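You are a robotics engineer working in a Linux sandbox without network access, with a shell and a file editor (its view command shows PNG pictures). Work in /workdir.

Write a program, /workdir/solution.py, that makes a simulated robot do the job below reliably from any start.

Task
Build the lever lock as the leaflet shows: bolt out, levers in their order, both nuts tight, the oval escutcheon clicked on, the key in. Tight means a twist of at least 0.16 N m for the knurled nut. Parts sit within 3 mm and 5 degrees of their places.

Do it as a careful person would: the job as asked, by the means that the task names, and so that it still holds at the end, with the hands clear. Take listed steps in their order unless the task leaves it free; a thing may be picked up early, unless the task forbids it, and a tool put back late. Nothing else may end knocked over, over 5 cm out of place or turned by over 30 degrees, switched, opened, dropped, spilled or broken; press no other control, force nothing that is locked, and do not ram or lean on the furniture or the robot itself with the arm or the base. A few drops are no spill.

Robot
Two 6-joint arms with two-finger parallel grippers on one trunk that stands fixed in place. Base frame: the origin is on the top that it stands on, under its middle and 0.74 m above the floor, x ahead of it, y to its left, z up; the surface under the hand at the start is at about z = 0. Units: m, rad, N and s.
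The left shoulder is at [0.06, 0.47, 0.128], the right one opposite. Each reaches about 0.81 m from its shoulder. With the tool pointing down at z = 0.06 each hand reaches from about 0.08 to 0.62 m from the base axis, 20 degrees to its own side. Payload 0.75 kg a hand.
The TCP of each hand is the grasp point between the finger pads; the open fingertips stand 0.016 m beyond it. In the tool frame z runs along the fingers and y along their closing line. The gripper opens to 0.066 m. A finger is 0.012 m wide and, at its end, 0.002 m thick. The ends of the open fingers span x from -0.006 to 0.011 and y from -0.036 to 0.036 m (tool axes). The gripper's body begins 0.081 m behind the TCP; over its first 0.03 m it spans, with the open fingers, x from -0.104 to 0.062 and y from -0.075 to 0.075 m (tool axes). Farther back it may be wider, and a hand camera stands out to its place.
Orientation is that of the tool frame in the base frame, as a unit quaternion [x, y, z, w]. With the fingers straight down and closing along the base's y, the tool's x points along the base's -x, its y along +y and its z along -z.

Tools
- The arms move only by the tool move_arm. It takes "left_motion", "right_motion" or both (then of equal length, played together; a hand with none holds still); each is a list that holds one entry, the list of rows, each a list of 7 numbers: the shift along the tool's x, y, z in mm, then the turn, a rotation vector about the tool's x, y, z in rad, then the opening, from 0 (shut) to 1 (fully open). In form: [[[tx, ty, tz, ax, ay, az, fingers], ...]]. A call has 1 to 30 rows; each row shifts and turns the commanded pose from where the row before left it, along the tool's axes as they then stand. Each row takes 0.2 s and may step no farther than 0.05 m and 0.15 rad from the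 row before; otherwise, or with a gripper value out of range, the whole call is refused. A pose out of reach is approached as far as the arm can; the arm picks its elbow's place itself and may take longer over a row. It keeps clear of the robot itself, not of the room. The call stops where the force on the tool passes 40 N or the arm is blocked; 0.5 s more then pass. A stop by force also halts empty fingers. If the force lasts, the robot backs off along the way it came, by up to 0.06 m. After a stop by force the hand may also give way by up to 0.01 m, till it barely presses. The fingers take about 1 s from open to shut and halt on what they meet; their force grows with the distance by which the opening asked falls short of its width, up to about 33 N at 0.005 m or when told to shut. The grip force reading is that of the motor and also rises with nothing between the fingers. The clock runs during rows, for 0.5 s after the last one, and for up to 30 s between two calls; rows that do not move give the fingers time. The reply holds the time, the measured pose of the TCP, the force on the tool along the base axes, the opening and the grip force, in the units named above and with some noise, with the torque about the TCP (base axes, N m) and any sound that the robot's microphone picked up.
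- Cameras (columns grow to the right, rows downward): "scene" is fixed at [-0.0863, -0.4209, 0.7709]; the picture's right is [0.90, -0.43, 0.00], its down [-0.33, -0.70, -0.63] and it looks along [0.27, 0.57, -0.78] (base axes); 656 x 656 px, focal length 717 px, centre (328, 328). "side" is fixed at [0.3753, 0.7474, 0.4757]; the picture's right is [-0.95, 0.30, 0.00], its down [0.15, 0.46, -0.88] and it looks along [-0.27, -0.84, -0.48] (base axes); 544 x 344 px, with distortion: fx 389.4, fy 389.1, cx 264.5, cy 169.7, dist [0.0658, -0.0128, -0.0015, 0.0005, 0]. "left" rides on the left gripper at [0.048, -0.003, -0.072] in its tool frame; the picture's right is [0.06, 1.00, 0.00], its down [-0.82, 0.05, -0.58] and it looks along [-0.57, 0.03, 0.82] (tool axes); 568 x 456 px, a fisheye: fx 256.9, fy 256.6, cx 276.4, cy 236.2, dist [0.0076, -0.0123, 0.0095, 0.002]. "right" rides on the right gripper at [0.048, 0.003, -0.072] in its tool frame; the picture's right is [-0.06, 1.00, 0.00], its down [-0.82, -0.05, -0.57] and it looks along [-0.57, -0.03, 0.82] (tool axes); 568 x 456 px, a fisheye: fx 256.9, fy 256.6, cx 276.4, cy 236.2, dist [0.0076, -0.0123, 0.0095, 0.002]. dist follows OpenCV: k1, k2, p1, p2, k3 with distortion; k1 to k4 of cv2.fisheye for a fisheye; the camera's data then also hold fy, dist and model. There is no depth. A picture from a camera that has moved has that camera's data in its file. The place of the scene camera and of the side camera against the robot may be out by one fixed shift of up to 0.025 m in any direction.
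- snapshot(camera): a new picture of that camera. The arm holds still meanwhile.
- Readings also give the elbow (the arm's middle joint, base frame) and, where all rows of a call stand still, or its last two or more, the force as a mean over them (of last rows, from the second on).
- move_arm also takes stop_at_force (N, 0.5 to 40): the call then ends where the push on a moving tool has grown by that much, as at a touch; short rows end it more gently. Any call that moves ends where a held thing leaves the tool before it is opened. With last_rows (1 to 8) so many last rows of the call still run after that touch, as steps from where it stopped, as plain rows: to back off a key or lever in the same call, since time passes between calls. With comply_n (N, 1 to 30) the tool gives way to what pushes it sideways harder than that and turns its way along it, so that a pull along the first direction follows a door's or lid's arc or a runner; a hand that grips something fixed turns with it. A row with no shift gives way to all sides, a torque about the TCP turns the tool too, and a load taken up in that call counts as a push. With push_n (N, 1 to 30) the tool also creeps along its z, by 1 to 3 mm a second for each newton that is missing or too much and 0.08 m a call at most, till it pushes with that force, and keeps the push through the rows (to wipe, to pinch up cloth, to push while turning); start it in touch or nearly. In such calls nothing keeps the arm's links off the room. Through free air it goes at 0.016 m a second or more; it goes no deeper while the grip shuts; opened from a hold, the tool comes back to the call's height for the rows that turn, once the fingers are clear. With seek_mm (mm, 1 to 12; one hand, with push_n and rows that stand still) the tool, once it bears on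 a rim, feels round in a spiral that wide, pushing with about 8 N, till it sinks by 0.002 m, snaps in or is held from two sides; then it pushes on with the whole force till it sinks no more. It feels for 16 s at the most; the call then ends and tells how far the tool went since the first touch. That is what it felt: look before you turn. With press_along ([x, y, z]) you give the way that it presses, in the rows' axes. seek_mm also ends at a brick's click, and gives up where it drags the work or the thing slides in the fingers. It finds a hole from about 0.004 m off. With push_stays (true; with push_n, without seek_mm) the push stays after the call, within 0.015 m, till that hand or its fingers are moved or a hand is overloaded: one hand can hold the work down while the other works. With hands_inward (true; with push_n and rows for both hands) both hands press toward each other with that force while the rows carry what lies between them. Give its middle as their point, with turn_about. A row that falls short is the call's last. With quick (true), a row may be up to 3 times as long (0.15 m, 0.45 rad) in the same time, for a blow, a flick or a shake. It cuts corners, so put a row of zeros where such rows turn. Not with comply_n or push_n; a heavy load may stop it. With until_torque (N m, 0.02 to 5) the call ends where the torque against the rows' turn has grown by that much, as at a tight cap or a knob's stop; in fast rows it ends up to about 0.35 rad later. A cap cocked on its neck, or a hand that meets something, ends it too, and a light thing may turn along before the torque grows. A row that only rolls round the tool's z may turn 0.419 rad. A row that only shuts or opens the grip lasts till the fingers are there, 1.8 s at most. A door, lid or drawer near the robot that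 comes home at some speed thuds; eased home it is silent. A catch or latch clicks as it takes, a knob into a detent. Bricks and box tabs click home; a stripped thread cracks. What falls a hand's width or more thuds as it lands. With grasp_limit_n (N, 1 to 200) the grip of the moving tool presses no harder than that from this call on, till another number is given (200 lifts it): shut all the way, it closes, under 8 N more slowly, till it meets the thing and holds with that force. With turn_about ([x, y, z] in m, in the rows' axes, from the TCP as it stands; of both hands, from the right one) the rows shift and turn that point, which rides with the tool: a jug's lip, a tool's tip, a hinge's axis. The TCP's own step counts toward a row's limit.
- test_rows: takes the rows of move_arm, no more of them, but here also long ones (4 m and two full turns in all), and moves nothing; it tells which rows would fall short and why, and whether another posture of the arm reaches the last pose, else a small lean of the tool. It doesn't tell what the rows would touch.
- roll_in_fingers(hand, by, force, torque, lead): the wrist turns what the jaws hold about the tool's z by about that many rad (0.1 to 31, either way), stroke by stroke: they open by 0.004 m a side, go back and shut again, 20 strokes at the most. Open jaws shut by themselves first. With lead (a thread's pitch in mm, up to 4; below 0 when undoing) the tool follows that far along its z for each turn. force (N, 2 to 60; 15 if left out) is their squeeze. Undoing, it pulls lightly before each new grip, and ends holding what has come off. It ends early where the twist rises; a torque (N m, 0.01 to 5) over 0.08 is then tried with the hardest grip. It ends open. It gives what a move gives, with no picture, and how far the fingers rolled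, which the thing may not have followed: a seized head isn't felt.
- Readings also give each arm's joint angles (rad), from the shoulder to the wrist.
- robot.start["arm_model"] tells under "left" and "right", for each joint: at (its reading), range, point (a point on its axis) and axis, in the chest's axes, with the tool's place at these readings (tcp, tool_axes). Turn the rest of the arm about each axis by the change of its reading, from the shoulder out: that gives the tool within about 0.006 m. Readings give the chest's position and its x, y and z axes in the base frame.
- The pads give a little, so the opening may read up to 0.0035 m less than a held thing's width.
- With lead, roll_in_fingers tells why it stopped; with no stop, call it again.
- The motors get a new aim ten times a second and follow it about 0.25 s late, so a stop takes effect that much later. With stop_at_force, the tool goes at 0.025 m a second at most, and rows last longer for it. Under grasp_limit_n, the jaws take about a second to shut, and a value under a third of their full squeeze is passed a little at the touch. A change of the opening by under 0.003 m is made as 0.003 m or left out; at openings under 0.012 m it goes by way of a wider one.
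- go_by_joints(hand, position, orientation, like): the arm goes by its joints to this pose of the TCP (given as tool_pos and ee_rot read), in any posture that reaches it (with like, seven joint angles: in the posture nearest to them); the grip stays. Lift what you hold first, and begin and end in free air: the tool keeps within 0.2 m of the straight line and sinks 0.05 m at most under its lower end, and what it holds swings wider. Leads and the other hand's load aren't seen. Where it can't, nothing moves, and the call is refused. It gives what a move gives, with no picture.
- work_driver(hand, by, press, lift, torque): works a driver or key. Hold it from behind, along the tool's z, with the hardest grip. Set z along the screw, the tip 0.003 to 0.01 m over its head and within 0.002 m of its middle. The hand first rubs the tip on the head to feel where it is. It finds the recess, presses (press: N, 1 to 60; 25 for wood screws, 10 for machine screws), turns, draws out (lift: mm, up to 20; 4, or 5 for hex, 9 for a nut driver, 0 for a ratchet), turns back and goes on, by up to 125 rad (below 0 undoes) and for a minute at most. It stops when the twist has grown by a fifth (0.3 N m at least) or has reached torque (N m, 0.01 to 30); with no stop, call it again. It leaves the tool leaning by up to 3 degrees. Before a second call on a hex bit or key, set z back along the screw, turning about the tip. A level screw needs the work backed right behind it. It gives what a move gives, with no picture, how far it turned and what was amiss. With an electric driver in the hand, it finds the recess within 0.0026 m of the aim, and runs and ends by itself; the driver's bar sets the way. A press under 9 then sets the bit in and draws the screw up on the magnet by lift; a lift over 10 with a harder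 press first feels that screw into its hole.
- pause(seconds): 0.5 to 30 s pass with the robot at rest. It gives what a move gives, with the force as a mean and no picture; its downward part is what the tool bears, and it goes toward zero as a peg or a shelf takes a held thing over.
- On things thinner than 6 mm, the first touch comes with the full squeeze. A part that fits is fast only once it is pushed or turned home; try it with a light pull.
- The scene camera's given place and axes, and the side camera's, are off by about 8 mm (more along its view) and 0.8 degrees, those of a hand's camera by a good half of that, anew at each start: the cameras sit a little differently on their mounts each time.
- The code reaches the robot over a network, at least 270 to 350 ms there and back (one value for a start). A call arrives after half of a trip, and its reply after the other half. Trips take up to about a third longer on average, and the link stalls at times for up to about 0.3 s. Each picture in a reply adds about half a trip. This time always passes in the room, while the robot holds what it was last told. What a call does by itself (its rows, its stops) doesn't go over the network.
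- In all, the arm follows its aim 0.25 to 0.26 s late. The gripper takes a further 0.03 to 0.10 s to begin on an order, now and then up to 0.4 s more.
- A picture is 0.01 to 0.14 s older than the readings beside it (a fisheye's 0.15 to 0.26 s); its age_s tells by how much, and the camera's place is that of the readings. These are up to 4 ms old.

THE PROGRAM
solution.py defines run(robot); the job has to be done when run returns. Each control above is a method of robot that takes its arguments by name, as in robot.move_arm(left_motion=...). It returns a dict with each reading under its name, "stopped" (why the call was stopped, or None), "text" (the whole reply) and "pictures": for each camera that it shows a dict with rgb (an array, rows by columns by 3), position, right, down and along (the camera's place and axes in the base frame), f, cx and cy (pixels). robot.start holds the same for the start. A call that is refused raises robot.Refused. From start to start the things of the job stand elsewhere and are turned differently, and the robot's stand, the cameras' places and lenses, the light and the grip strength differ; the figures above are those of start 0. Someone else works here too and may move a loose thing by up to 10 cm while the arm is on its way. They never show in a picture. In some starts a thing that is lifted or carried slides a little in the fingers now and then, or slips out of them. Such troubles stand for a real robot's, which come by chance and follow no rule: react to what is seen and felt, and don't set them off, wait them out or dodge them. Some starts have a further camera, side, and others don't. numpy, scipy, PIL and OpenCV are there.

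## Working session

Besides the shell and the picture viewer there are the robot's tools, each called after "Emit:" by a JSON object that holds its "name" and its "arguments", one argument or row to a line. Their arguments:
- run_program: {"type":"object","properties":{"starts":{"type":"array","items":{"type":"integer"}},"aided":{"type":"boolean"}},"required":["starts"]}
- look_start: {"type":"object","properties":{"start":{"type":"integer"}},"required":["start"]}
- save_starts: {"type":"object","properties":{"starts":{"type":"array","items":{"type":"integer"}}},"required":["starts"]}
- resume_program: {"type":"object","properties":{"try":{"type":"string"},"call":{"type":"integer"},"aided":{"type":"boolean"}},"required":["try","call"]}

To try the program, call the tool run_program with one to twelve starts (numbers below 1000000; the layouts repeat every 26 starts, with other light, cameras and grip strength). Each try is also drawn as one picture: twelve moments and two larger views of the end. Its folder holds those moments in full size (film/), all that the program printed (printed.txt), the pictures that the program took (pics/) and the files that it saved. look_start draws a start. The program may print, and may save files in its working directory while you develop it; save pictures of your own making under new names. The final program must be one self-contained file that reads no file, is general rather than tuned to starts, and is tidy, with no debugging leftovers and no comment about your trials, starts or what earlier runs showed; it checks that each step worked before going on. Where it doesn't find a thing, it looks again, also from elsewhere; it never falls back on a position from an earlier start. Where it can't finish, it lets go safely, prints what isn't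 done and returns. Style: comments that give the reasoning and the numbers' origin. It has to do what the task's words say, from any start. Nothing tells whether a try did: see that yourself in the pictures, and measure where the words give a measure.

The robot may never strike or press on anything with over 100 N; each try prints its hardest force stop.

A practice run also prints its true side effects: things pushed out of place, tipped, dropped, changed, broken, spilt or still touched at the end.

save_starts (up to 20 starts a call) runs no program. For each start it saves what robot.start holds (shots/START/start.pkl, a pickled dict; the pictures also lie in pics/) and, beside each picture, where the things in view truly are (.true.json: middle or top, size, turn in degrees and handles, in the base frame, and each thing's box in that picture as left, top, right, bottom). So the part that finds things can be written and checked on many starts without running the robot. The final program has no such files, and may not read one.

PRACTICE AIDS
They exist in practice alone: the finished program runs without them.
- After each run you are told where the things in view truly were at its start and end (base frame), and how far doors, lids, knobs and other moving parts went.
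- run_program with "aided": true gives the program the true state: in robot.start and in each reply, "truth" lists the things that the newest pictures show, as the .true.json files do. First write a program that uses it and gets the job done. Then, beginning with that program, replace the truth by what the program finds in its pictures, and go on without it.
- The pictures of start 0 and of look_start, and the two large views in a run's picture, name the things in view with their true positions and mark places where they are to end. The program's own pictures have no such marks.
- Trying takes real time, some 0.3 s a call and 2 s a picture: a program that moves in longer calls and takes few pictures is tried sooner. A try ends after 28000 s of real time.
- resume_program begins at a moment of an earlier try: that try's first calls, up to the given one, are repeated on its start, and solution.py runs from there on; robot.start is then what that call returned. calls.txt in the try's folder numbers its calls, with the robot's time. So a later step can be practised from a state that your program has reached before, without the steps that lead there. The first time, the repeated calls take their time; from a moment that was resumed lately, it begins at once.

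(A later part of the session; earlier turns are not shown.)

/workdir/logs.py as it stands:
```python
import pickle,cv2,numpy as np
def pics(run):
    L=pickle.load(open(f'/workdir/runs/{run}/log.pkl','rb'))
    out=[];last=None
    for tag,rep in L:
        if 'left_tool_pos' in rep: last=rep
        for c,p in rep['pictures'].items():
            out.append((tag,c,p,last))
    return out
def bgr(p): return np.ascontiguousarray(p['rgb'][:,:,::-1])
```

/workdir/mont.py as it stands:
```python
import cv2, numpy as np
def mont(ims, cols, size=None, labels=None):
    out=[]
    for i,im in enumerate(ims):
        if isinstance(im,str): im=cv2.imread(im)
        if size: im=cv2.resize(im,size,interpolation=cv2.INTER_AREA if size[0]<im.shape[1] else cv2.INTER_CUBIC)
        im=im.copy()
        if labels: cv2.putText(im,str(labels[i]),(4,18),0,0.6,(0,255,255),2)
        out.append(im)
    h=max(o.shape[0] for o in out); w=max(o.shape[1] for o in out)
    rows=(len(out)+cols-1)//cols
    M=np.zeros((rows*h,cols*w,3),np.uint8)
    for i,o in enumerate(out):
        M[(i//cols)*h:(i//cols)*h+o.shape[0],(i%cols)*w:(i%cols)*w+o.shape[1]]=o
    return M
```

```bash
cd /workdir && cat src/f_arm.py src/g_relief.py src/h_search.py
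```

```text
# --------------------------------------------------------------------------------------
# An arm: where its tool truly is, and how to get it somewhere in spite of friction
# --------------------------------------------------------------------------------------

# Friction holds a joint until its command is this far ahead (rad); measured by reversing it.
BAND = np.array([6, 9, 7, 2.5, 2, 6]) / 1000
LEVERAGE = np.array([400, 400, 350, 200, 200, 60])      # mm that the work moves per rad, roughly
WANDER = 0.003                      # the part of a reading's error that changes with posture (rad)


class Trouble(Exception):
    """A step did not go as it should."""


class Arm:
    """The true joint angles are taken as the readings plus a fixed and a wandering error. A
    Kalman filter learns both, and where the base stands, from every picture of the board."""

    def __init__(self, robot, hand):
        self.robot, self.hand = robot, hand
        self.chain = Chain(robot.start, hand)
        self.mount = None           # the camera's pose in the tool frame
        self.state = np.r_[0, 0, TABLE, np.zeros(12)]
        self.cov = np.diag(np.r_[30, 30, 3, [0.03] * 6, [WANDER] * 6] ** 2)
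        self.band, self.slack = BAND.copy(), np.zeros(6)
        self.fingers = WIDEST       # the opening asked for
        self.held = self.hold = None                    # a part, and the tool's pose in its frame
        self.read(robot.start)
        self.q_seen = self.q

    def read(self, reply):
        # The tool's position is given more finely than the angles are, so it refines them.
        q = np.array(reply[self.hand + "_joint angles"])[MOVING]
        T, J = self.chain.jacobian(q)
        self.q = q + np.linalg.pinv(J[:3]) @ (1000 * np.array(reply[self.hand + "_tool_pos"]) - T[:3, 3])
        self.opening = 1000 * reply[self.hand + "_opening"]
        return reply

    def fading(self, q):
        """How much of the wandering error that was seen last still holds at q."""
        apart = (q - self.q_seen) ** 2
        return np.exp(-np.sqrt(apart + 0.2 * apart[:5].sum()) / 0.5)

    def error(self, q):
        return self.state[3:9] + self.fading(q) * self.state[9:]

    def tool_at(self, q):
        return pose(self.state[:3]) @ self.chain.forward(q + self.error(q))

    @property
    def tool(self):
        return self.tool_at(self.q)

    def solve(self, target, near=None):
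        """The readings at which the tool is truly at the target, or None. Only the posture with
        the elbow up and the wrist bent down is used, well away from limits and straight joints."""
        chain = self.chain
        target = pose(-self.state[:3]) @ target
        if near is None:
            near = np.array([chain.zero[0], 0.2, 1.4, 0, 1.5, 0])
            T, points, axes = chain.spread(near)
            now, then = T[:3, 3] - points[0], (target @ shift(z=-200))[:3, 3] - points[0]
            near[0] += axes[0, 2] * np.arctan2(cross2(now, then), now[:2] @ then[:2])
            T, _, axes = chain.spread(near)
            near[5] = axes[5] @ T[:3, 2] * np.radians(yaw_of(inverse(T) @ target))
        q = chain.solve(target, near)
        if q is None:
            return None
        q = q - self.error(q - self.error(q))
        q[5] = np.radians(wrap(np.degrees(q[5])))
        inside = (q > chain.limits[:, 0] + 0.06).all() and (q < chain.limits[:, 1] - 0.06).all()
        return q if inside and q[2] > 0.4 and q[4] > 0.15 and abs(q[3]) < 1.9 else None

    def line(self, target, start=None, step=8):
        """Joint angles along the straight line from `start` to the target, or None."""
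        path = [self.q if start is None else start]
        here = self.tool_at(path[0])
        way = as_step(inverse(here) @ target)
        count = int(np.linalg.norm(way) / step) + 1
        for i in range(count):
            path.append(self.solve(here @ as_pose(way * (i + 1) / count), path[-1]))
            if path[-1] is None or np.abs(path[-1] - path[-2]).max() > 0.6:
                return None
        return path[1:]

    def play(self, commands, **options):
        """Sends the arm through the joint commands, of which the first is the present one."""
        poses = [self.chain.forward(command) for command in commands]
        steps = [as_step(inverse(a) @ b) for a, b in zip(poses, poses[1:])]
        rows = [np.r_[step[:3], np.radians(step[3:]), self.fingers / WIDEST].tolist() for step in steps]
        for i in range(0, len(rows), 30):
            reply = self.read(self.robot.move_arm(**{self.hand + "_motion": [rows[i:i + 30]]}, **options))
            if reply["stopped"]:
                break
        return reply

    def follow(self, path, stride=30, touching=False, **options):
        """Moves along a path of joint angles, eased at both ends, `stride` mm a row at most.
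        Each moving joint's command runs ahead by its friction band and falls back at the end,
        so that the joint does not creep on. Gives whether the move ran to its end."""
        path = np.array([self.q, *path])
        moving = np.ptp(path, axis=0) * LEVERAGE > 0.12
        path[:, ~moving] = self.q[~moving]
        steps = np.array([gap(*map(self.chain.forward, pair)) for pair in zip(path, path[1:])])
        # A row may turn by 8.6 degrees, which is worth 50 mm of shift.
        covered = np.r_[0, np.cumsum(np.maximum(steps[:, 0], 5.8 * steps[:, 1]) + 1e-6)]
        count = int(1.5 * covered[-1] / stride) + 2
        part = np.linspace(0, 1, count + 1)
        rows = np.column_stack([np.interp(covered[-1] * part ** 2 * (3 - 2 * part), covered, q) for q in path.T])
        ways = np.sign(np.diff(rows, axis=0))
        ahead = rows + self.band * np.vstack([ways[0], ways])
        reply = self.play([self.q + self.slack, *ahead, ahead[-1], path[-1]], **options)
        miss = path[-1] - self.q
        if reply["stopped"]:
            self.slack = np.zeros(6)
        elif touching:
            self.slack = miss
        else:                       # most of a miss is the command's drift, the rest friction
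            self.slack = np.clip(np.where(moving, 0.4, 1) * miss, -self.band, self.band)
            self.band = np.clip(self.band + 0.1 * np.clip(miss * ways[-1], -0.003, 0.003), 0.4 * BAND, 2 * BAND)
        return not reply["stopped"]

    def reach(self, target, within=np.inf, **options):
        """Goes straight to the target, and corrects till the readings are `within` mm of it."""
        for _ in range(5):
            path = self.line(target)
            if path is None:
                raise Trouble("out of the %s arm's reach" % self.hand)
            if not self.follow(path, **options):
                return False
            if np.dot(gap(self.tool, target), (1, 0.5)) < within:
                break
        return True

    def grip(self, opening):
        self.fingers = float(np.clip(opening, 0, WIDEST))
        self.play([self.q + self.slack] * 4)

    def snapshot(self):
        return View(self.robot.snapshot(camera=self.hand)["pictures"][self.hand])

    def place(self, view):
        """Gives a picture just taken its camera's pose in the world."""
        view.pose = self.tool @ self.mount
        blank_fingers(view, self.tool, self.opening)
        return view

    def doubts(self):
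        """Brings the filter to the present posture. Gives how the world seems to move with each
        of the filter's unknowns, and the covariance of that seeming pose."""
        fade = np.r_[np.ones(9), self.fading(self.q)]
        self.state, self.q_seen = fade * self.state, self.q
        self.cov = np.outer(fade, fade) * self.cov + np.diag(WANDER ** 2 * (1 - fade ** 2))
        _, points, axes = self.chain.spread(self.q + self.error(self.q))
        twists = np.vstack([np.cross(points + self.state[:3], axes).T, np.degrees(axes.T)])
        H = -np.c_[np.eye(6, 3), twists, twists]
        return H, H @ self.cov @ H.T + doubt((0.1, 0.1, 0.1, 0.05, 0.05, 0.05), self.tool)

    def learn(self, view, world):
        """Takes in a fit of the world's fixed things to a picture just taken."""
        H, cov = self.doubts()
        gain = self.cov @ H.T @ np.linalg.inv(cov)
        self.cov = self.cov - gain @ (cov - world.cov) @ gain.T
        camera = inverse(world.pose) @ view.pose
        for _ in range(2):          # twice, as large first errors are not linear
            self.state = self.state + gain @ as_step(self.tool @ self.mount @ inverse(camera))
        view.pose = self.tool @ self.mount

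# --------------------------------------------------------------------------------------
# Keeping clear: a map of heights, and points on the hand that have to stay above it
# --------------------------------------------------------------------------------------

def finger_points():
    points = []
    for z in (16, 14, 12, 9, 6, 2, -3, -9, -16, -25, -36, -47, -60):
        back, thick = TIP - z, min(1.6 + 0.35 * (TIP - z), 19)
        for x in np.linspace(-1.8 - 0.35 * back, 8.1 + 0.2 * back + 8 * (z < -40), 5):
            points += [on_finger(x, z, t) for t in (0, thick / 2, thick)]
    return np.array(points)


def grid(xs, ys, zs):
    return np.stack(np.meshgrid(xs, ys, zs), -1).reshape(-1, 3)


FINGER = finger_points()
# The rest of the hand, as the other hand's camera shows it: the fingers' rail, the camera on
# its stalk, the block that stands out opposite to it, and the wrist.
BODY = np.vstack([grid(np.linspace(-32, 32, 6), np.linspace(-75, 75, 13), [-76, -112]),
                  grid([40, 52], [-8, 8], [-68]), grid([62], [-8, 8], [-78, -90]),
                  *(grid([x], [-24, -8, 8, 24], [z]) for x, z in
                    [(-46, -115), (-60, -108), (-75, -101), (-90, -96), (-104, -101), (-114, -124)]),
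                  grid([-36, 0, 36], [-36, 0, 36], [-135, -170, -205, -240])])


class Relief:
    """The height of everything on the table in 1 mm cells, also widened by some margins."""
    CORNER = np.array([-360, -640])
    CELLS = grid(np.arange(860), np.arange(1240), [0]).reshape(1240, 860, 3)[..., :2] + CORNER

    def __init__(self, ground, things):
        heights = np.full(ground.shape, TABLE, np.float32)
        bodies = [(carry(T, prism.corners), prism, T) for shape, T in things for prism in shape.prisms]
        for corners, prism, T in sorted(bodies, key=lambda body: body[0][:, 2].max()):
            if tilt_of(T @ prism.frame) < 3:
                rings = [carry(T @ prism.frame, np.c_[ring, np.full(len(ring), prism.z1)])[:, :2] for ring in prism.rings]
            else:
                rings = [cv2.convexHull(corners[:, :2].astype(np.float32))[:, 0]]
            cv2.fillPoly(heights, [np.round(8 * (ring - self.CORNER)).astype(np.int32) for ring in rings],
                         float(corners[:, 2].max()), shift=3)
        self.maps = {0: np.maximum(heights, ground)}

    def under(self, points, margin):
        if margin not in self.maps:
            self.maps[margin] = cv2.dilate(self.maps[0], cv2.getStructuringElement(cv2.MORPH_ELLIPSE, (2 * margin + 1,) * 2))
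        cells = np.clip(np.round(points[:, :2] - self.CORNER).astype(int), 0, (859, 1239))
        return self.maps[margin][cells[:, 1], cells[:, 0]]

    def rise(self, tool, openings, margin=0, load=()):
        """How far the hand has to rise for its fingers, at all the openings, and for the points
        of its load to be just clear of what is within `margin` of them. The body keeps 4 mm."""
        near = carry(tool, np.vstack([side for opening in openings for side in both_fingers(FINGER, opening)]
                                     + [np.reshape(load, (-1, 3))]))
        far = carry(tool, BODY)
        return max((self.under(near, margin) - near[:, 2]).max(), (self.under(far, 9) - far[:, 2]).max() + 4)


def route(arm, target, relief, load=()):
    """Joint angles that take the hand up, over all that is on the way, and down to the target.
    If the hand's long side would sweep into something tall, the wrist rolls first or last."""
    goal = arm.solve(target)
    if goal is None:
        return None
    start, openings = arm.tool, (arm.opening, arm.fingers)
    low = min(start[2, 3], target[2, 3])
    for height in low + np.array([0, 10, 20, 35, 50, 75, 100, 140, 190]):
        up, down = (arm.line(shift(z=max(height - T[2, 3], 0)) @ T, q, 20) for T, q in ((start, arm.q), (target, goal)))
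        if up is None or down is None:
            break
        a, b = up[-1], down[-1]
        for via in ((a + b) / 2, np.r_[b[:5], a[5]], np.r_[a[:5], b[5]]):
            across = [q for c, d in ((a, via), (via, b))
                      for q in np.linspace(c, d, int(np.abs((d - c) * np.maximum(LEVERAGE, 130)).max() / 9) + 2)]
            tools = [arm.tool_at(q) for q in across]
            # Near its ends the way may be as tight as the ends themselves are.
            free = [min(gap(T, end)[0] + gap(T, end)[1] for end in (start, target)) for T in tools]
            if all(relief.rise(T, openings, 9 if room > 30 else 2, load) < -min(8, room / 3) for T, room in zip(tools, free)):
                return up + across + down[-2::-1] + [goal]
    return None

# --------------------------------------------------------------------------------------
# Searching: what stands out from the bare board and table, and which part lies there how
# --------------------------------------------------------------------------------------

def beyond_board(points):
    x, y = points[..., 0], points[..., 1]
    return np.maximum.reduce([BOARD[0] - x, x - BOARD[1], BOARD[2] - y, y - BOARD[3]])


# Places all over the work area, 2 mm apart, at half the height of a part that lies there.
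SPOTS = grid(np.arange(-240, 290, 2.0), np.arange(-440, 380, 2.0), [6]).reshape(410, 265, 3)
SPOTS[..., 2] += TABLE * (beyond_board(SPOTS) > 0)

# Colours as logarithms of brightness, red / green and green / blue, against the grey table.
WOOD = np.array([0.05, 0.28, 0.32])


def silhouette(view, things):
    covered = np.zeros_like(view.free)
    for shape, T in things:
        for prism in shape.prisms:
            pixels = np.round(16 * np.clip(view.project(carry(T, prism.corners)), -999, 1999)).astype(np.int32)
            n = len(pixels) // 2
            for face in [pixels[n:]] + [pixels[[i, (i + 1) % n, (i + 1) % n + n, i + n]] for i in range(n)]:
                cv2.fillPoly(covered, [face], 1, shift=4)
    return covered


def widen(mask, pixels):
    return cv2.dilate(mask, cv2.getStructuringElement(cv2.MORPH_ELLIPSE, (2 * pixels + 1,) * 2))


class Foreground:
    """For each pixel of a view: its colour, how much it stands out from the bare ground
    (0 to 1), and whether it shows a place at which a loose part could be."""

    def __init__(self, view, ground):
        self.view = view
        height, width = view.free.shape
        pixels = grid(np.arange(width), np.arange(height), [0]).reshape(height, width, 3)[..., :2]
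        upper, lower = (view.on_level(pixels, z) for z in (0, TABLE))
        board = beyond_board(upper) < 0
        near = (view.free > 0) & (np.linalg.norm(lower - view.eye, axis=2) < 2.2 * (view.eye[2] - TABLE))
        cells = np.clip(lower[..., :2] - Relief.CORNER, 0, (859, 1239)).astype(int)
        self.open = near & (board | (ground[cells[..., 1], cells[..., 0]] == TABLE))
        light = np.log(view.smoothed + 8)
        colour = np.dstack([light.mean(2), light[..., 0] - light[..., 1], light[..., 1] - light[..., 2]])
        surfaces = [(self.open & board, WOOD), (self.open & ~board & (beyond_board(lower) > 0), 0 * WOOD)]
        most, own = max(surfaces, key=lambda surface: surface[0].sum())
        self.colour = colour = colour - (np.median(colour[most], axis=0) - own).astype(np.float32)
        differences = []
        for surface, bare in surfaces:
            bare = np.median(colour[surface], axis=0) if surface.sum() > 3000 else bare
            # Shadows are soft, so the bare ground's colour is the local mean of what is like it.
            for limits in ((0.5, 0.08, 0.12), (0.2, 0.05, 0.07), (0.12, 0.04, 0.05)):
                like = (surface & (np.abs(colour - bare) < limits).all(2))[..., None].astype(np.float32)
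                total, count = (cv2.blur(cv2.blur(image, (35, 35)), (35, 35)) for image in (colour * like, like))
                bare = (total + 0.01 * bare) / (count[..., None] + 0.01)
            differences.append((((colour - bare) / (0.25, 0.06, 0.08)) ** 2).sum(2))
        # Along the board's edge, either ground will do, and so will the wood of its dark side.
        side = (((colour - WOOD) / (1.5, 0.1, 0.12)) ** 2).sum(2) + 9 * (colour[..., 0] > WOOD[0] + 0.15)
        edge = (beyond_board(upper) > -4) & (np.minimum(beyond_board(upper), beyond_board(lower)) < 4)
        difference = np.where(edge, np.minimum.reduce([*differences, side]), np.where(board, *differences))
        self.stands_out = (difference ** 2 / (difference ** 2 + 1)).astype(np.float32)


def top_view(foregrounds, things):
    """The foregrounds laid together over SPOTS, without the things that are known: how much
    each spot stands out, and its colour."""
    total, colour, count = 0, 0, 1e-3
    for foreground in foregrounds:
        view = foreground.view
        unknown = (foreground.open & (widen(silhouette(view, things), 2) == 0)).astype(np.float32)
        pixels = view.project(SPOTS)
        weight = view.sample(unknown, pixels) * unit(view.eye - SPOTS)[..., 2] ** 3
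        total = total + weight * view.sample(foreground.stands_out, pixels)
        colour = colour + weight[..., None] * view.sample(foreground.colour, pixels)
        count = count + weight
    return total / (count + 0.05), colour / count[..., None]
```

```bash
cd /workdir && cat src/h_scene.py src/i_planning.py src/j_handling.py src/z_log.py ex/e1.py ex/e2.py
```

```text
# --------------------------------------------------------------------------------------
# The scene: what is known of the table, and how the hand cameras keep it up to date
# --------------------------------------------------------------------------------------

# Hand poses in the base frame from which the case is looked for.
STATIONS = {"left": [(260, 130, 200, 0), (300, 200, 230, -50), (230, 60, 250, 0)],
            "right": [(270, -180, 220, 90), (220, -130, 240, 70), (330, -130, 240, 110)]}

# The robot's own pole and shoulders, as round steps: place in the base frame, radius, height.
STANDS = [((0, 0), 52, 45), ((0, 0), 33, 92), ((0, 0), 20, 900),
          *(((60, y), radius, height) for y in (470, -470) for radius, height in [(112, -4), (66, 70), (45, 170)])]


def downward(x, y, z, yaw=0):
    return shift(x, y, z) @ turn(Z, yaw) @ DOWN


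class Scene:
    def __init__(self, robot):
        self.robot = robot
        self.left, self.right = Arm(robot, "left"), Arm(robot, "right")
        self.parts = kit()
        self.world = Shape(case_prisms() + board_prisms())
        self.leaflet = None         # its foot's middle and direction

    def things(self, but=None):
        return [(part.shape, part.pose) for part in self.parts if part.pose is not None and part is not but]

    def relief(self, but=None):
        """The heights of the kit, of the robot's pole and shoulders, and of the leaflet."""
        ground = np.full(Relief.CELLS.shape[:2], TABLE, np.float32)
        base = (self.left if self.left.mount is not None else self.right).state[:2]
        for place, radius, height in STANDS:
            cv2.circle(ground, tuple(int(c) for c in base + place - Relief.CORNER), radius, height, -1)
        if self.leaflet is not None:
            x, y, yaw = self.leaflet
            behind, along = ((Relief.CELLS - (x, y)) @ turn(Z, yaw)[:2, :2]).transpose(2, 0, 1)
            ground = np.maximum(ground, np.where(np.abs(along) < 220, TABLE + np.minimum(behind * 265 / 193, 270), TABLE))
        return Relief(ground.astype(np.float32), [(self.world, np.eye(4))] + self.things(but))

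    def find_case(self, arm):
        """First bearings for an arm: its fingers tell how its camera sits, the case where it is."""
        best = 0
        for station in STATIONS[arm.hand]:
            arm.reach(pose(arm.state[:3]) @ downward(*station))
            view = arm.snapshot()
            fingers = find_fingers(view, arm.chain.forward(arm.q), arm.opening)
            if fingers.support > best:
                best, arm.mount = fingers.support, inverse(fingers.pose) @ view.pose
            if best < 0.85 and station != STATIONS[arm.hand][-1]:
                continue
            # The case is the one large blue-green thing on the table.
            spots = grid(np.arange(50, 480, 4), np.arange(-250, 400, 4), [24]).reshape(-1, 108, 3) + arm.state[:3]
            pixels = arm.place(view).project(spots)
            red, green, _ = view.sample(view.smoothed, pixels).transpose(2, 0, 1)
            teal = np.clip((green - red) / (green + red + 20), -0.1, 0.2) * view.is_free(pixels)
            teal = cv2.blur(teal, (23, 29)) - cv2.blur(teal, (41, 47))
            arm.state[:2] -= spots.reshape(-1, 3)[teal.argmax(), :2]
            view.pose = arm.tool @ arm.mount
            case = Shape(case_prisms())
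            guesses = sweep(view, case, [shift(z=z) @ turn(Z, a) for z in (-15, 0, 15) for a in range(-8, 9, 2)], 36, 3)
            cov = arm.doubts()[1]
            found = max((fit(self.world, T @ shift(*nudge), [view], cov, (8, 6, 4, 3, 2, 1.5), np.eye(4))
                         for _, T in guesses for nudge in ((0, 0), (3, 3), (-3, -3))), key=lambda f: f.support)
            if found.support > 0.55:
                arm.learn(view, found)
                return view
        raise Trouble("the case was not found")

    def look(self, arm):
        """A picture from where the hand is; the case and the board in it tell where that is."""
        view = arm.place(arm.snapshot())
        self.carry_along(arm)
        found = fit(self.world, np.eye(4), [view], arm.doubts()[1], (6, 4, 3, 2, 1.5), others=self.things())
        if found.support > 0.4:
            arm.learn(view, found)
            self.carry_along(arm)
        return view

    def carry_along(self, arm):
        if arm.held:
            arm.held.pose = arm.tool @ inverse(arm.hold)

    def track(self, part, view, guess, sigmas, radius=12):
        """Fits a part near where it is expected; `sigmas` tell how near, in the world's axes."""
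        others, middle = self.things(part), pose(part.shape.middle)
        cov = doubt(sigmas, middle @ pose(axes=guess[:3, :3].T))
        turns = [guess @ middle @ turn(guess[2, :3], a * sigmas[5]) @ inverse(middle) for a in (-1, 0, 1)]
        starts = [guess] + [T for _, T in sweep(view, part.shape, turns, radius, others=others, keep=2)]
        return max((fit(part.shape, T, [view], cov, prior=guess, others=others) for T in starts), key=lambda f: f.support)

    def travel(self, arm, target):
        self.carry_along(arm)
        load = carry(inverse(arm.hold), arm.held.shape.points[::3]) if arm.held else ()
        path = route(arm, target, self.relief(arm.held), load)
        if path is None:
            raise Trouble("no clear way for the %s hand" % arm.hand)
        if not arm.follow(path):
            raise Trouble("the %s hand was stopped on its way" % arm.hand)

# --------------------------------------------------------------------------------------
# Planning: how to take a part, and where to set it down if it has to be taken anew
# --------------------------------------------------------------------------------------

LOOK = 45                           # the hand looks at a part from this far above its grip


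def upward(tool):
    """The way off a part: as straight up as the pads allow. One mm of height."""
    way = Z - tool[2, 1] * tool[:3, 1]
    return way / way[2]


def lean_of(tool):
    return 180 - tilt_of(tool)


def strain(arm, tool, above):
    """A cost for the arm's posture at the tool's pose and `above` mm over it; None if out of reach."""
    q = arm.solve(tool)
    high = None if q is None else arm.solve(pose(above * upward(tool)) @ tool, q)
    if high is None or abs(high[5] - q[5]) > 1:
        return None
    return 10 * max(0.7 - high[2], 0) + 10 * max(0.5 - q[4], 0) + 10 * max(abs(q[5]) - 2.8, 0) + lean_of(tool) / 30


class Take:
    """A way to take a part: `hold` is the tool's pose in the frame of the part once that has
    been turned by `alike`; `put` is where the part goes."""

    def __init__(self, arm, grip, alike, hold, opening, cost):
        self.arm, self.grip, self.alike, self.hold, self.opening, self.cost = arm, grip, alike, hold, opening, cost
        self.put = None


def takes(arm, part, at, relief, final):
    """The ways in which the arm can take the part at that pose without touching anything else."""
    for grip in part.grips:
        for alike in part.alike if grip.final or not final else ():
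            for hold, pitch in grip.holds:
                tool = at @ alike @ hold
                if lean_of(tool) > 54 or abs(tool[2, 1]) > (0.6 if len(part.alike) < 3 else 0.13):
                    continue
                for spare in (16, 10, 5):
                    openings = (grip.width - 3, min(grip.width + spare, WIDEST))
                    rise = max(relief.rise(tool, openings, 1) + 0.7, 0)
                    if rise <= grip.give:
                        tool = pose(rise * upward(tool)) @ tool
                        cost = strain(arm, tool, LOOK)
                        if cost is not None:
                            cost += 8 / spare + rise / 3 + 1.5 * (relief.rise(tool, openings, 4) > 0)
                            yield Take(arm, grip, alike, inverse(at @ alike) @ tool, openings[1], cost)
                        break


def seating(arm, part, hold, width, relief):
    """The best (cost, seat, height of letting go) for a part that is held that way, or None."""
    options = []
    for alike in part.alike:
        tool = part.seat @ alike @ hold
        drop = max(relief.rise(tool, (width - 3, width + 3)) + 0.3, 0)
        cost = strain(arm, tool, part.entry + 10) if drop <= part.drop + 1 else None
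        if cost is not None:
            # The nearer the camera is to the part's origin, its hole or tip, the better it guides.
            far = np.linalg.norm((hold @ arm.mount)[:3, 3])
            options.append((cost + drop / 3 + far / 15, part.seat @ alike, min(drop, part.drop)))
    return min(options, key=lambda option: option[0], default=None)


def plan_direct(scene, part, at, relief):
    """The best way for the left hand to take the part from that pose straight to its seat."""
    options = []
    for take in sorted(takes(scene.left, part, at, relief, True), key=lambda take: take.cost)[:8]:
        seat = seating(take.arm, part, take.hold, take.grip.width, relief)
        if seat:
            take.cost += seat[0]
            options.append(take)
    return min(options, key=lambda take: take.cost, default=None)

# --------------------------------------------------------------------------------------
# Handling
# --------------------------------------------------------------------------------------

AT_REST = (5, 5, 2, 2, 2, 6)
IN_HAND = (1.5, 1.5, 1.5, 3, 3, 3)


def check_hand(scene, arm):
    part = arm.held
    view = scene.look(arm)
    found = scene.track(part, view, part.pose, IN_HAND, 6)
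    moved = gap(part.pose, found.pose)
    arm.hold = inverse(found.pose) @ arm.tool
    part.pose = found.pose
    return found, moved


def pick(scene, part, take):
    arm = take.arm
    part.pose = part.pose @ take.alike
    arm.fingers = take.opening
    for _ in range(3):
        tool = part.pose @ take.hold
        scene.travel(arm, pose(LOOK * upward(tool)) @ tool)
        found = scene.track(part, scene.look(arm), part.pose, AT_REST, 24)
        moved = gap(part.pose, found.pose)
        part.pose = found.pose
        if moved[0] < 8 and moved[1] < 8:
            break
    tool = part.pose @ take.hold
    arm.reach(pose(10 * upward(tool)) @ tool, 1.0)
    arm.reach(tool, 0.6, stride=6)
    arm.grip(0)
    arm.held, arm.hold = part, inverse(part.pose) @ arm.tool
    arm.reach(pose(20 * upward(tool)) @ tool, stride=8)
    check_hand(scene, arm)


def insert(scene, part, take):
    arm = take.arm
    _, seat, drop = seating(arm, part, arm.hold, take.grip.width, scene.relief(part))
    hover = shift(z=part.entry + 4) @ seat
    scene.travel(arm, shift(z=5) @ hover @ arm.hold)
    check_hand(scene, arm)
    for _ in range(3):
        arm.reach(hover @ arm.hold, 0.35)
        check_hand(scene, arm)
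        off = as_step(inverse(hover) @ part.pose)
        if np.hypot(*off[:2]) < 0.4 and np.abs(off[3:]).max() < 0.6:
            break
    for height in np.linspace(part.entry - 2, drop, int((part.entry - 2 - drop) / 8) + 2):
        arm.reach(shift(z=height) @ seat @ arm.hold, stride=4, touching=True)
        found, moved = check_hand(scene, arm)
        if moved[1] > 3:
            break
    arm.grip(take.grip.width + 3)
    arm.held = None
    arm.reach(shift(z=35) @ arm.tool, stride=10)
    arm.fingers = WIDEST
    found = scene.track(part, scene.look(arm), seat, IN_HAND, 6)
    part.pose, part.seated = found.pose, True
import pickle,time,traceback
np.set_printoptions(precision=2, suppress=True, linewidth=170)
LOG=[]; NOTES=[]; CTX={'tag':''}
def note(*a):
    s=' '.join(str(x) for x in a); NOTES.append(f"[{len(LOG)}] "+s)
SEEN={}
def remember(rep):
    for t in rep.get('truth') or []:
        l=SEEN.setdefault(t['name'],[])
        l[:]=[u for u in l if t['name']=='knurled nut' and np.linalg.norm(np.array(u['centre'])-t['centre'])>0.015][-1:]+[t]
class Spy:
    def __init__(s,r): s.r=r; s.start=r.start; s.Refused=r.Refused; s.n=0; CTX['truth']=r.start.get('truth'); remember(r.start)
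    def __getattr__(s,k):
        f=getattr(s.r,k)
        def call(**a):
            rep=f(**a); s.n+=1
            e={kk:v for kk,v in rep.items() if kk!='pictures'}
            e['pictures']={c:{**p,'rgb':cv2.imencode('.png',p['rgb'])[1]} for c,p in rep['pictures'].items()}
            LOG.append(dict(kind=k,args=a,rep=e,tag=CTX['tag']))
            if k=='snapshot': CTX['truth']=rep.get('truth'); remember(rep)
            if rep.get('stopped'): note('STOPPED',k,rep['stopped'])
            return rep
        return call
def true_of(part):
    n={'bolt':'lock bolt','cap':'lock cap','nut':'knurled nut','escutcheon':'oval escutcheon','key':'six-lever key'}.get(part.name,part.name.replace(' lever','-tipped lever'))
    T=[t for t in (CTX['truth'] or []) if t['name']==n]
    if not T or 'C' not in CTX: return None
    ts=[(np.array(t['centre'])*1000-CTX['C'],wrap(t['yaw']+90),t['tilt']) for t in T]
    return ts
def tr(part,T):
    ts=true_of(part)
    if not ts: return ''
    m=carry(T,part.shape.middle); t=min(ts,key=lambda t:np.linalg.norm(t[0]-m))
    return f"| err {np.round(m-t[0],1)} yaw {wrap(yaw_of(T)-t[1]):.1f} tilt {tilt_of(T):.1f}/{t[2]}"
def hook(cls,name,after):
    f=getattr(cls,name) if isinstance(cls,type) else cls[name]
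    def g(*a,**k):
        r=f(*a,**k); after(r,*a,**k); return r
    if isinstance(cls,type): setattr(cls,name,g)
    else: cls[name]=g
def _look(view,scene,arm):
    LOG[-1].update(cam=view.pose.copy(),tool=arm.tool,opening=arm.opening,hand=arm.hand,mount=arm.mount,q=arm.q.copy(),parts=[None if p.pose is None else p.pose.copy() for p in scene.parts],fits=[])
hook(Scene,'look',_look); hook(Scene,'find_case',_look)
_learn=Arm.learn
def learn(arm,view,world):
    T=arm.tool; _learn(arm,view,world); note(f'  world {world.support:.2f} n{world.count:.0f} jump',as_step(inverse(T)@arm.tool))
Arm.learn=learn
def _track(f,scene,part,view,guess,*a,**k):
    for e in LOG[::-1]:
        if 'fits' in e: e['fits'].append((scene.parts.index(part),f.pose.copy(),f.support)); break
    note(f'  {part.name} {f.support:.2f} n{f.count:.0f} d',as_step(inverse(guess)@f.pose),'seat',as_step(inverse(part.seat)@f.pose),tr(part,f.pose))
hook(Scene,'track',_track)
_follow=Arm.follow
def follow(arm,path,*a,**k):
    q0=arm.q.copy(); s0=arm.slack.copy(); r=_follow(arm,path,*a,**k); T=arm.tool_at(path[-1]); A=arm.tool
    LOG[-1].update(q0=q0,goal=np.array(path[-1]),q1=arm.q.copy(),band=arm.band.copy(),slack0=s0,touching=k.get('touching',False),hand=arm.hand)
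    note(f'move {gap(arm.tool_at(q0),T)[0]:.1f} miss',A[:3,3]-T[:3,3],f'{gap(A,T)[1]:.2f}deg F',LOG[-1]['rep'][arm.hand+'_wrist_force'],f'open {arm.opening:.1f}'); return r
Arm.follow=follow
hook(Arm,'grip',lambda r,arm,o:note('grip',o,f'-> {arm.opening:.1f}',LOG[-1]['rep'][arm.hand+'_finger_force']))
def seed(scene,robot):
    """coarse poses from the truth"""
    CTX['truth']=[t for l in SEEN.values() for t in l]; k=0
    for p in scene.parts:
        ts=true_of(p)
        if not ts: note('no truth',p.name); continue
        m,yaw,tilt=ts[min(k,len(ts)-1)] if p.name=='nut' else ts[0]; k+=p.name=='nut'
        p.pose=pose(m)@turn(Z,yaw)@pose(-p.shape.middle)
    L=[t for t in CTX['truth'] if t['name']=='lock leaflet']
    if L: c=np.array(L[0]['centre'])*1000-CTX['C']; scene.leaflet=(c[0]-97,c[1],L[0]['yaw']+90)
    else: scene.leaflet=(185,0,0)
def run(robot):
    spy=Spy(robot); t=time.time()
    C=[t for t in robot.start.get('truth') or [] if t['name']=='lever lock case']
    if C: CTX['C']=np.r_[np.array(C[0]['centre'][:2])*1000,12]
    try: work(spy)
    except Exception: note(traceback.format_exc()); print(traceback.format_exc()[-600:])
    finally:
        pickle.dump(LOG,open('log.pkl','wb')); open('notes.txt','w').write('\n'.join(NOTES)+'\n'); print('calls',len(LOG),'secs',int(time.time()-t))
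def work(robot):
    scene=Scene(robot); L,R=scene.left,scene.right
    R.reach(pose(R.state[:3])@downward(320,-430,200,0))
    scene.find_case(L); seed(scene,robot)
    for part in scene.parts[:6]:
        CTX['tag']=part.name; note('=====',part.name)
        take=plan_direct(scene,part,part.pose,scene.relief(part))
        note('take',take.cost,as_step(take.hold),take.opening)
        pick(scene,part,take); insert(scene,part,take)
def closeups(scene,arm,sel):
    for p in scene.parts:
        if p.name in ('spring comb','ward block','bolt','nut') and p.pose is not None and sel(p.middle):
            m=p.middle
            for yaw in (0,45,-45,90,-90):
                T=downward(*(m+(0,0,62)),yaw)@shift(-8,0,0)
                if arm.solve(T) is None or scene.relief().rise(T,(66,),9)>-8: continue
                try: scene.travel(arm,T); scene.look(arm); LOG[-1]['close']=scene.parts.index(p); break
                except Trouble as e: note(e)
def work(robot):
    scene=Scene(robot); L,R=scene.left,scene.right
    R.reach(pose(R.state[:3])@downward(320,-430,200,0))
    scene.find_case(L)
    for st in [(-60,170,180,0),(140,170,180,0),(140,-10,180,0)]:
        try: L.reach(downward(*st)); scene.look(L)
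        except Trouble as e: note(st,e); print(st,e)
    seed(scene,robot)
    closeups(scene,L,lambda m:m[1]>-90)
    L.reach(shift(z=100)@L.tool)
    L.reach(pose(L.state[:3])@downward(320,430,200,0))
    scene.find_case(R)
    for st in [(110,-195,180,0),(130,-310,180,0),(-40,-250,180,0)]:
        try: R.reach(downward(*st)); scene.look(R)
        except Trouble as e: note(st,e); print(st,e)
    closeups(scene,R,lambda m:m[1]<=-90)
```

```bash
cd /workdir && cat dev.py; cat fg.py
```

```text
import pickle,glob,sys,os
_src=sorted(glob.glob('/workdir/src/[a-y]_*.py'))
for _f in _src: exec(compile(open(_f).read(),_f,'exec'))
from mont import mont
from logs import pics,bgr
np.set_printoptions(precision=2, suppress=True, linewidth=170)
def rect(v,T,x0,x1,y0,y1,sc=8,grid=10):
    """top view of plane z=0 of frame T; picture up = +x, left = +y"""
    xs=np.arange(x1,x0,-1/sc); ys=np.arange(y1,y0,-1/sc)
    P=np.stack([*np.meshgrid(xs,ys,indexing='ij'),np.zeros((len(xs),len(ys)))],-1)
    im=v.sample(v.rgb,v.project(carry(T,P)),cv2.INTER_CUBIC)
    im=np.ascontiguousarray(np.clip(im,0,255).astype(np.uint8)[:,:,::-1])
    if grid:
        o=im.copy()
        for x in np.arange(np.ceil(x0/grid)*grid,x1,grid):
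            r=int(round((x1-x)*sc)); cv2.line(o,(0,r),(im.shape[1],r),(0,0,255),1); cv2.putText(im,str(int(x)),(0,r-2),0,0.45,(255,255,0),1)
        for y in np.arange(np.ceil(y0/grid)*grid,y1,grid):
            c=int(round((y1-y)*sc)); cv2.line(o,(c,0),(c,im.shape[0]),(0,0,255),1); cv2.putText(im,str(int(y)),(c+2,12),0,0.45,(255,255,0),1)
        im=cv2.addWeighted(im,0.7,o,0.3,0)
    return im
def overlay(v,items,sc=3,crop=None,rot=True,pad=15):
    im=cv2.resize(np.clip(v.rgb,0,255).astype(np.uint8)[:,:,::-1],None,fx=sc,fy=sc,interpolation=cv2.INTER_CUBIC)
    allp=[]
    cols=[(0,0,255),(255,0,255),(0,255,0),(255,255,0),(0,255,255)]
    for k,(sh,T) in enumerate(items):
        s=sh.seen_from(carry(inverse(T),v.eye))
        uv=v.project(carry(T,sh.points[s]))
        if k==0: allp=uv
        for u in uv: cv2.circle(im,tuple(int(round(c*4)) for c in np.clip((u+0.5)*sc-0.5,-1e4,1e4)),4,cols[k%5],-1,cv2.LINE_AA,2)
    if crop is True:
        lo=np.maximum(allp.min(0)-pad,0);hi=allp.max(0)+pad; crop=(lo[0],lo[1],hi[0],hi[1])
    if crop is not None:
        x0,y0,x1,y1=[int(c*sc) for c in crop]; im=im[y0:y1,x0:x1]
    return cv2.rotate(im,cv2.ROTATE_180) if rot else im
def zoom(v,crop,sc=4,grid=20):
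    x0,y0,x1,y1=crop
    im=cv2.resize(np.clip(v.rgb[y0:y1,x0:x1],0,255).astype(np.uint8)[:,:,::-1],None,fx=sc,fy=sc,interpolation=cv2.INTER_CUBIC)
    for x in range(-(-x0//grid)*grid,x1,grid):
        c=int((x-x0+0.5)*sc); cv2.putText(im,str(x),(c+2,12),0,0.45,(255,255,0),1)
        for y in range(-(-y0//grid)*grid,y1,grid):
            r=int((y-y0+0.5)*sc); cv2.drawMarker(im,(c,r),(0,0,255),cv2.MARKER_CROSS,7)
    for y in range(-(-y0//grid)*grid,y1,grid):
        cv2.putText(im,str(y),(0,int((y-y0+0.5)*sc)-2),0,0.45,(255,255,0),1)
    return im
def dark_mask(v,th=62):
    """crude finger mask for offline work"""
    g=cv2.GaussianBlur(v.rgb,(0,0),1.0)
    m=((g.max(2)<th)&((g[...,1]-g[...,0])<4)).astype(np.uint8)
    m=cv2.morphologyEx(m,cv2.MORPH_OPEN,np.ones((5,5),np.uint8))
    n,l=cv2.connectedComponents(m)
    keep=set(l[:,0])|set(l[:,-1])|set(l[-1]); keep.discard(0)
    return np.isin(l,list(keep))
def common_mask(V,th=0.85):
    med=np.percentile(np.array([v.rgb.max(2) for v in V]),75,axis=0)
    m=(med<75).astype(np.uint8)
    m=cv2.dilate(m,np.ones((7,7),np.uint8))
    for v in V: v.free[m>0]=0
def bundle(make,params,free,obs,rounds=(2,1.5,1.5),fixpose=False,verbose=True,psig=3.0,slack=None,skip=()):
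    """make(params,counts)->Shape ; obs: list of [view,T,others]; refines params[free] and each T"""
    p0=dict(params); params=dict(params); glare=np.zeros(len(obs)); T0=[o[1].copy() for o in obs]
    for reach in rounds:
        S=make(params,None)
        dS=[]
        for k in free:
            q=dict(params); q[k]+=0.02; dS.append((make(q,S.counts).points-S.points)/0.02)
        dS=np.array(dS).reshape(len(free),len(S.points),3)
        tr=[]
        for v,T,oth in obs:
            idx,px,n,w=v.outline(S,T,oth,skip); off,f,sg=v.trace(px,n,reach)
            tr.append((idx,n,(px*n).sum(1)+off,w*f,sg))
        dp=np.zeros(len(free)); N=len(free)+7*len(obs)
        for it in range(5):
            H=np.zeros((N,N)); g=np.zeros(N); rms=[]
            pts=S.points+np.tensordot(dp,dS,1)
            for j,(o,(idx,n,aim,w,sg)) in enumerate(zip(obs,tr)):
                v,T,_=o; P=pts[idx]; at=v.project(carry(T,P))
                ac=np.stack([((v.project(carry(T,P+0.05*a))-at)*n).sum(1) for a in (X,Y,Z)],1)/0.05
                J=np.c_[(dS[:,idx]*ac).sum(2).T,ac,np.radians(np.cross(P,ac)),-sg]
                r=aim-(at*n).sum(1)+glare[j]*sg
                ww=w/(1+(r/(0.3*reach+0.1))**2)**2
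                ii=np.r_[np.arange(len(free)),len(free)+7*j+np.arange(7)]
                H[np.ix_(ii,ii)]+=J.T@(J*ww[:,None]); g[ii]+=J.T@(ww*r)
                sl=np.r_[[1e-3]*6 if fixpose else (slack if slack is not None else [50]*6),0.4]
                jj=ii[-7:]; H[jj,jj]+=1/sl**2; g[jj]-=np.r_[as_step(inverse(T0[j])@T),glare[j]]/sl**2
                rms.append(np.sqrt((ww*r*r).sum()/max(ww.sum(),1e-6)))
            for i,k in enumerate(free):
                H[i,i]+=1/psig**2; g[i]-=(params[k]+dp[i]-p0[k])/psig**2
            st=np.linalg.solve(H,g); dp+=st[:len(free)]
            for j,o in enumerate(obs):
                s=st[len(free)+7*j:][:7]; o[1]=o[1]@as_pose(s[:6]); glare[j]+=s[6]
        for i,k in enumerate(free): params[k]+=dp[i]
    sg=np.sqrt(np.diag(np.linalg.inv(H)))
    if verbose:
        print(' '.join(f"{k}={params[k]:.2f}({sg[i]:.2f})" for i,k in enumerate(free)))
        print('rms',np.array(rms),'glare',glare)
    return params
def tool(rep,h='left'): return pose(1000*np.array(rep[h+'_tool_pos']),Rotation.from_quat(rep[h+'_ee_rot']).as_matrix())
def joints(rep,h='left'): return np.array(rep[h+'_joint angles'])[MOVING]
def startof(s): return pickle.load(open(f'/workdir/shots/{s}/start.pkl','rb'))
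def plot(series,size=(560,380),title=''):
    """series: list of (x,y) arrays"""
    im=np.full((size[1],size[0],3),255,np.uint8); xs=np.concatenate([s[0] for s in series]); ys=np.concatenate([s[1] for s in series])
    x0,x1,y0,y1=xs.min(),xs.max(),np.nanmin(ys),np.nanmax(ys); x1+=1e-9; y1+=1e-9
    f=lambda x,y:(int(45+(x-x0)/(x1-x0)*(size[0]-55)),int(size[1]-25-(y-y0)/(y1-y0)*(size[1]-50)))
    def ticks(a,b):
        st=10**np.floor(np.log10((b-a)/4)); st*=[m for m in (1,2,5,10) if (b-a)/st/m<9][0]; return np.arange(np.ceil(a/st)*st,b,st)
    for t in ticks(x0,x1): cv2.line(im,f(t,y0),f(t,y1),(220,220,220)); cv2.putText(im,'%g'%round(t,6),(f(t,y0)[0]-10,size[1]-8),0,.4,(0,0,0))
    for t in ticks(y0,y1): cv2.line(im,f(x0,t),f(x1,t),(220,220,220)); cv2.putText(im,'%g'%round(t,6),(2,f(x0,t)[1]+4),0,.4,(0,0,0))
    for k,(x,y) in enumerate(series):
        c=[(200,0,0),(0,0,220),(0,150,0),(180,0,180),(0,150,200),(0,0,0)][k%6]
        for i in range(len(x)):
            cv2.circle(im,f(x[i],y[i]),2,c,-1)
            if i: cv2.line(im,f(x[i-1],y[i-1]),f(x[i],y[i]),c,1,cv2.LINE_AA)
    cv2.putText(im,title,(50,15),0,.5,(0,0,0)); return im
def handviews(run,hand=None,pick=None):
    """calibrated views: returns list of (tag,hand,view,last,mount); view.pose = read tool @ true mount"""
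    P=pics(run); M={}; out=[]
    for c in ('left','right'):
        Q=[p for p in P if p[1]==c and p[3][c+'_opening']>0.045]
        fs=[]
        for tag,_,p,last in Q[::max(1,len(Q)//4)]:
            v=View(p); f=find_fingers(v,tool(last,c),last[c+'_opening']*1000); fs.append((f.support,inverse(f.pose)@v.pose))
        if fs: M[c]=max(fs,key=lambda x:x[0])[1]
    for i,(tag,c,p,last) in enumerate(P):
        if c not in M or (hand and c!=hand) or (pick is not None and i not in pick): continue
        v=View(p); v.given=v.pose; T=tool(last,c); v.pose=T@M[c]; blank_fingers(v,T,last[c+'_opening']*1000)
        out.append((tag,c,v,last,M[c]))
    return out
def log(run):
    if isinstance(run,int): run=os.path.basename(sorted(glob.glob('/workdir/runs/%03d_*'%run))[0])
    return pickle.load(open(f'/workdir/runs/{run}/log.pkl','rb'))
def viewof(e):
    (c,p),=e['rep']['pictures'].items()
    v=View({**p,'rgb':cv2.imdecode(p['rgb'],1)})
    if 'cam' in e: v.pose=e['cam'].copy(); blank_fingers(v,e['tool'],e['opening'])
    return v
def img(v,sc=1): return cv2.rotate(cv2.resize(v.rgb.astype(np.uint8)[:,:,::-1],None,fx=sc,fy=sc,interpolation=cv2.INTER_CUBIC),cv2.ROTATE_180)
KIT=kit(); WORLD=Shape(case_prisms()+board_prisms())
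def show(e,sc=2,crop=None,world=False):
    v=viewof(e); items=[(KIT[i].shape,T) for i,T,s in e.get('fits',[])]
    if world or not items: items.append((WORLD,np.eye(4)))
    return overlay(v,items,sc,crop,pad=40)
def views(run): return [(e,viewof(e)) for e in log(run) if 'cam' in e]
NAMES={'bolt':'lock bolt','cap':'lock cap','nut':'knurled nut','escutcheon':'oval escutcheon','key':'six-lever key'}
def tname(n): return NAMES.get(n,n.replace(' lever','-tipped lever'))
def truths(L):
    """name -> list of (centre in world, yaw, tilt), first seen in the log"""
    T={}
    for e in L:
        for t in e['rep'].get('truth') or []:
            l=T.setdefault(t['name'],[])
            if (t['name']=='knurled nut' and all(np.linalg.norm(np.array(t['centre'])-u['centre'])>0.01 for u in l)) or not l: l.append(t)
    C=np.r_[np.array(T['lever lock case'][0]['centre'][:2])*1000,12]
    return {n:[(np.array(t['centre'])*1000-C,wrap(t['yaw']+90),t.get('tilt',0)) for t in l] for n,l in T.items()}
def crop_at(v,P,r=30,size=240):
    u=v.project(P); d=np.linalg.norm(P-v.eye); k=r*257/d
    if not v.is_free(u[None])[0]: return None
    M=np.array([[-2*k/size,0,u[0]+k],[0,-2*k/size,u[1]+k]])
    return cv2.warpAffine(v.rgb.astype(np.uint8)[:,:,::-1].copy(),M,(size,size),flags=cv2.INTER_CUBIC|cv2.WARP_INVERSE_MAP)
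from dev import *
STEP=2.0
SPOTS=grid(np.arange(-240,290,STEP),np.arange(-440,380,STEP),[0]).reshape(410,265,3)
def beyond_board(P):
    return np.maximum.reduce([BOARD[0]-P[...,0],P[...,0]-BOARD[1],BOARD[2]-P[...,1],P[...,1]-BOARD[3]])
SPOTS[...,2]=np.where(beyond_board(SPOTS)>0,TABLE,0)
def silhouette(view,shape,T):
    m=np.zeros(view.free.shape,np.uint8)
    for prism in shape.prisms:
        ring=prism.rings[0]; n=len(ring)
        px=np.round(16*np.clip(view.project(carry(T,prism.corners)),-999,1999)).astype(np.int32)
        for i in range(n):
            cv2.fillConvexPoly(m,px[[i,(i+1)%n,(i+1)%n+n,i+n]],1,shift=4)
        cv2.fillPoly(m,[px[n:]],1,shift=4)
    return m
def top_view(view):
    px=view.project(SPOTS)
    col=np.log(view.sample(view.smoothed,px)+8)
    sight=unit(view.eye-SPOTS)
    ok=view.is_free(px)&(sight[...,2]>0.5)
    edge=beyond_board(SPOTS); top=beyond_board(SPOTS+sight*(-SPOTS[...,2:]/sight[...,2:]))
    feat=np.stack([col.mean(2),col[...,0]-col[...,1],col[...,1]-col[...,2]],-1)
    out=np.zeros(feat.shape,np.float32); valid=np.zeros(ok.shape,bool)
    for surf in (ok&(edge<-2),ok&(edge>2)&(top>2)):
        if surf.sum()<200: continue
        bg=np.median(feat[surf],axis=0)
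        for tol in ((0.5,0.08,0.12),(0.2,0.05,0.07),(0.12,0.04,0.05)):
            w=(surf&(np.abs(feat-bg)<tol).all(2)).astype(np.float32)
            W=cv2.GaussianBlur(w,(0,0),8)[...,None]
            bg=(cv2.GaussianBlur(feat*w[...,None],(0,0),8)+0.01*bg)/(W+0.01)
        out[surf]=(feat-bg)[surf]; valid|=surf
    return out,valid,sight[...,2],view.sample(view.rgb,px)
if __name__=='__main__':
    ims=[]
    for run in sys.argv[1:]:
        V=[v for e,v in views(run) if 'close' not in e]
        S=np.zeros(SPOTS.shape); W=np.zeros(SPOTS.shape[:2]); C=np.zeros(SPOTS.shape);F=np.zeros(SPOTS.shape[:2])
        for v in V:
            d,ok,st,rgb=top_view(v); w=ok*st**4
            S+=d*w[...,None]; W+=w; C+=rgb*w[...,None]
            f=(d/(0.2,0.06,0.08))**2; f=f.sum(2); F+=f/(f+1)*w
        W=np.maximum(W,1e-6)
        ims+= [np.clip(C/W[...,None],0,255).astype(np.uint8)[...,::-1], np.clip(128+S/W[...,None]*(150,600,400),0,255).astype(np.uint8)[...,::-1], cv2.cvtColor((255*F/W).astype(np.uint8),cv2.COLOR_GRAY2BGR)]
    ims=[cv2.resize(np.ascontiguousarray(i.transpose(1,0,2)[::-1,::-1]),None,fx=1.6,fy=1.6) for i in ims]
    cv2.imwrite('v/a.png',mont(ims,3))
```

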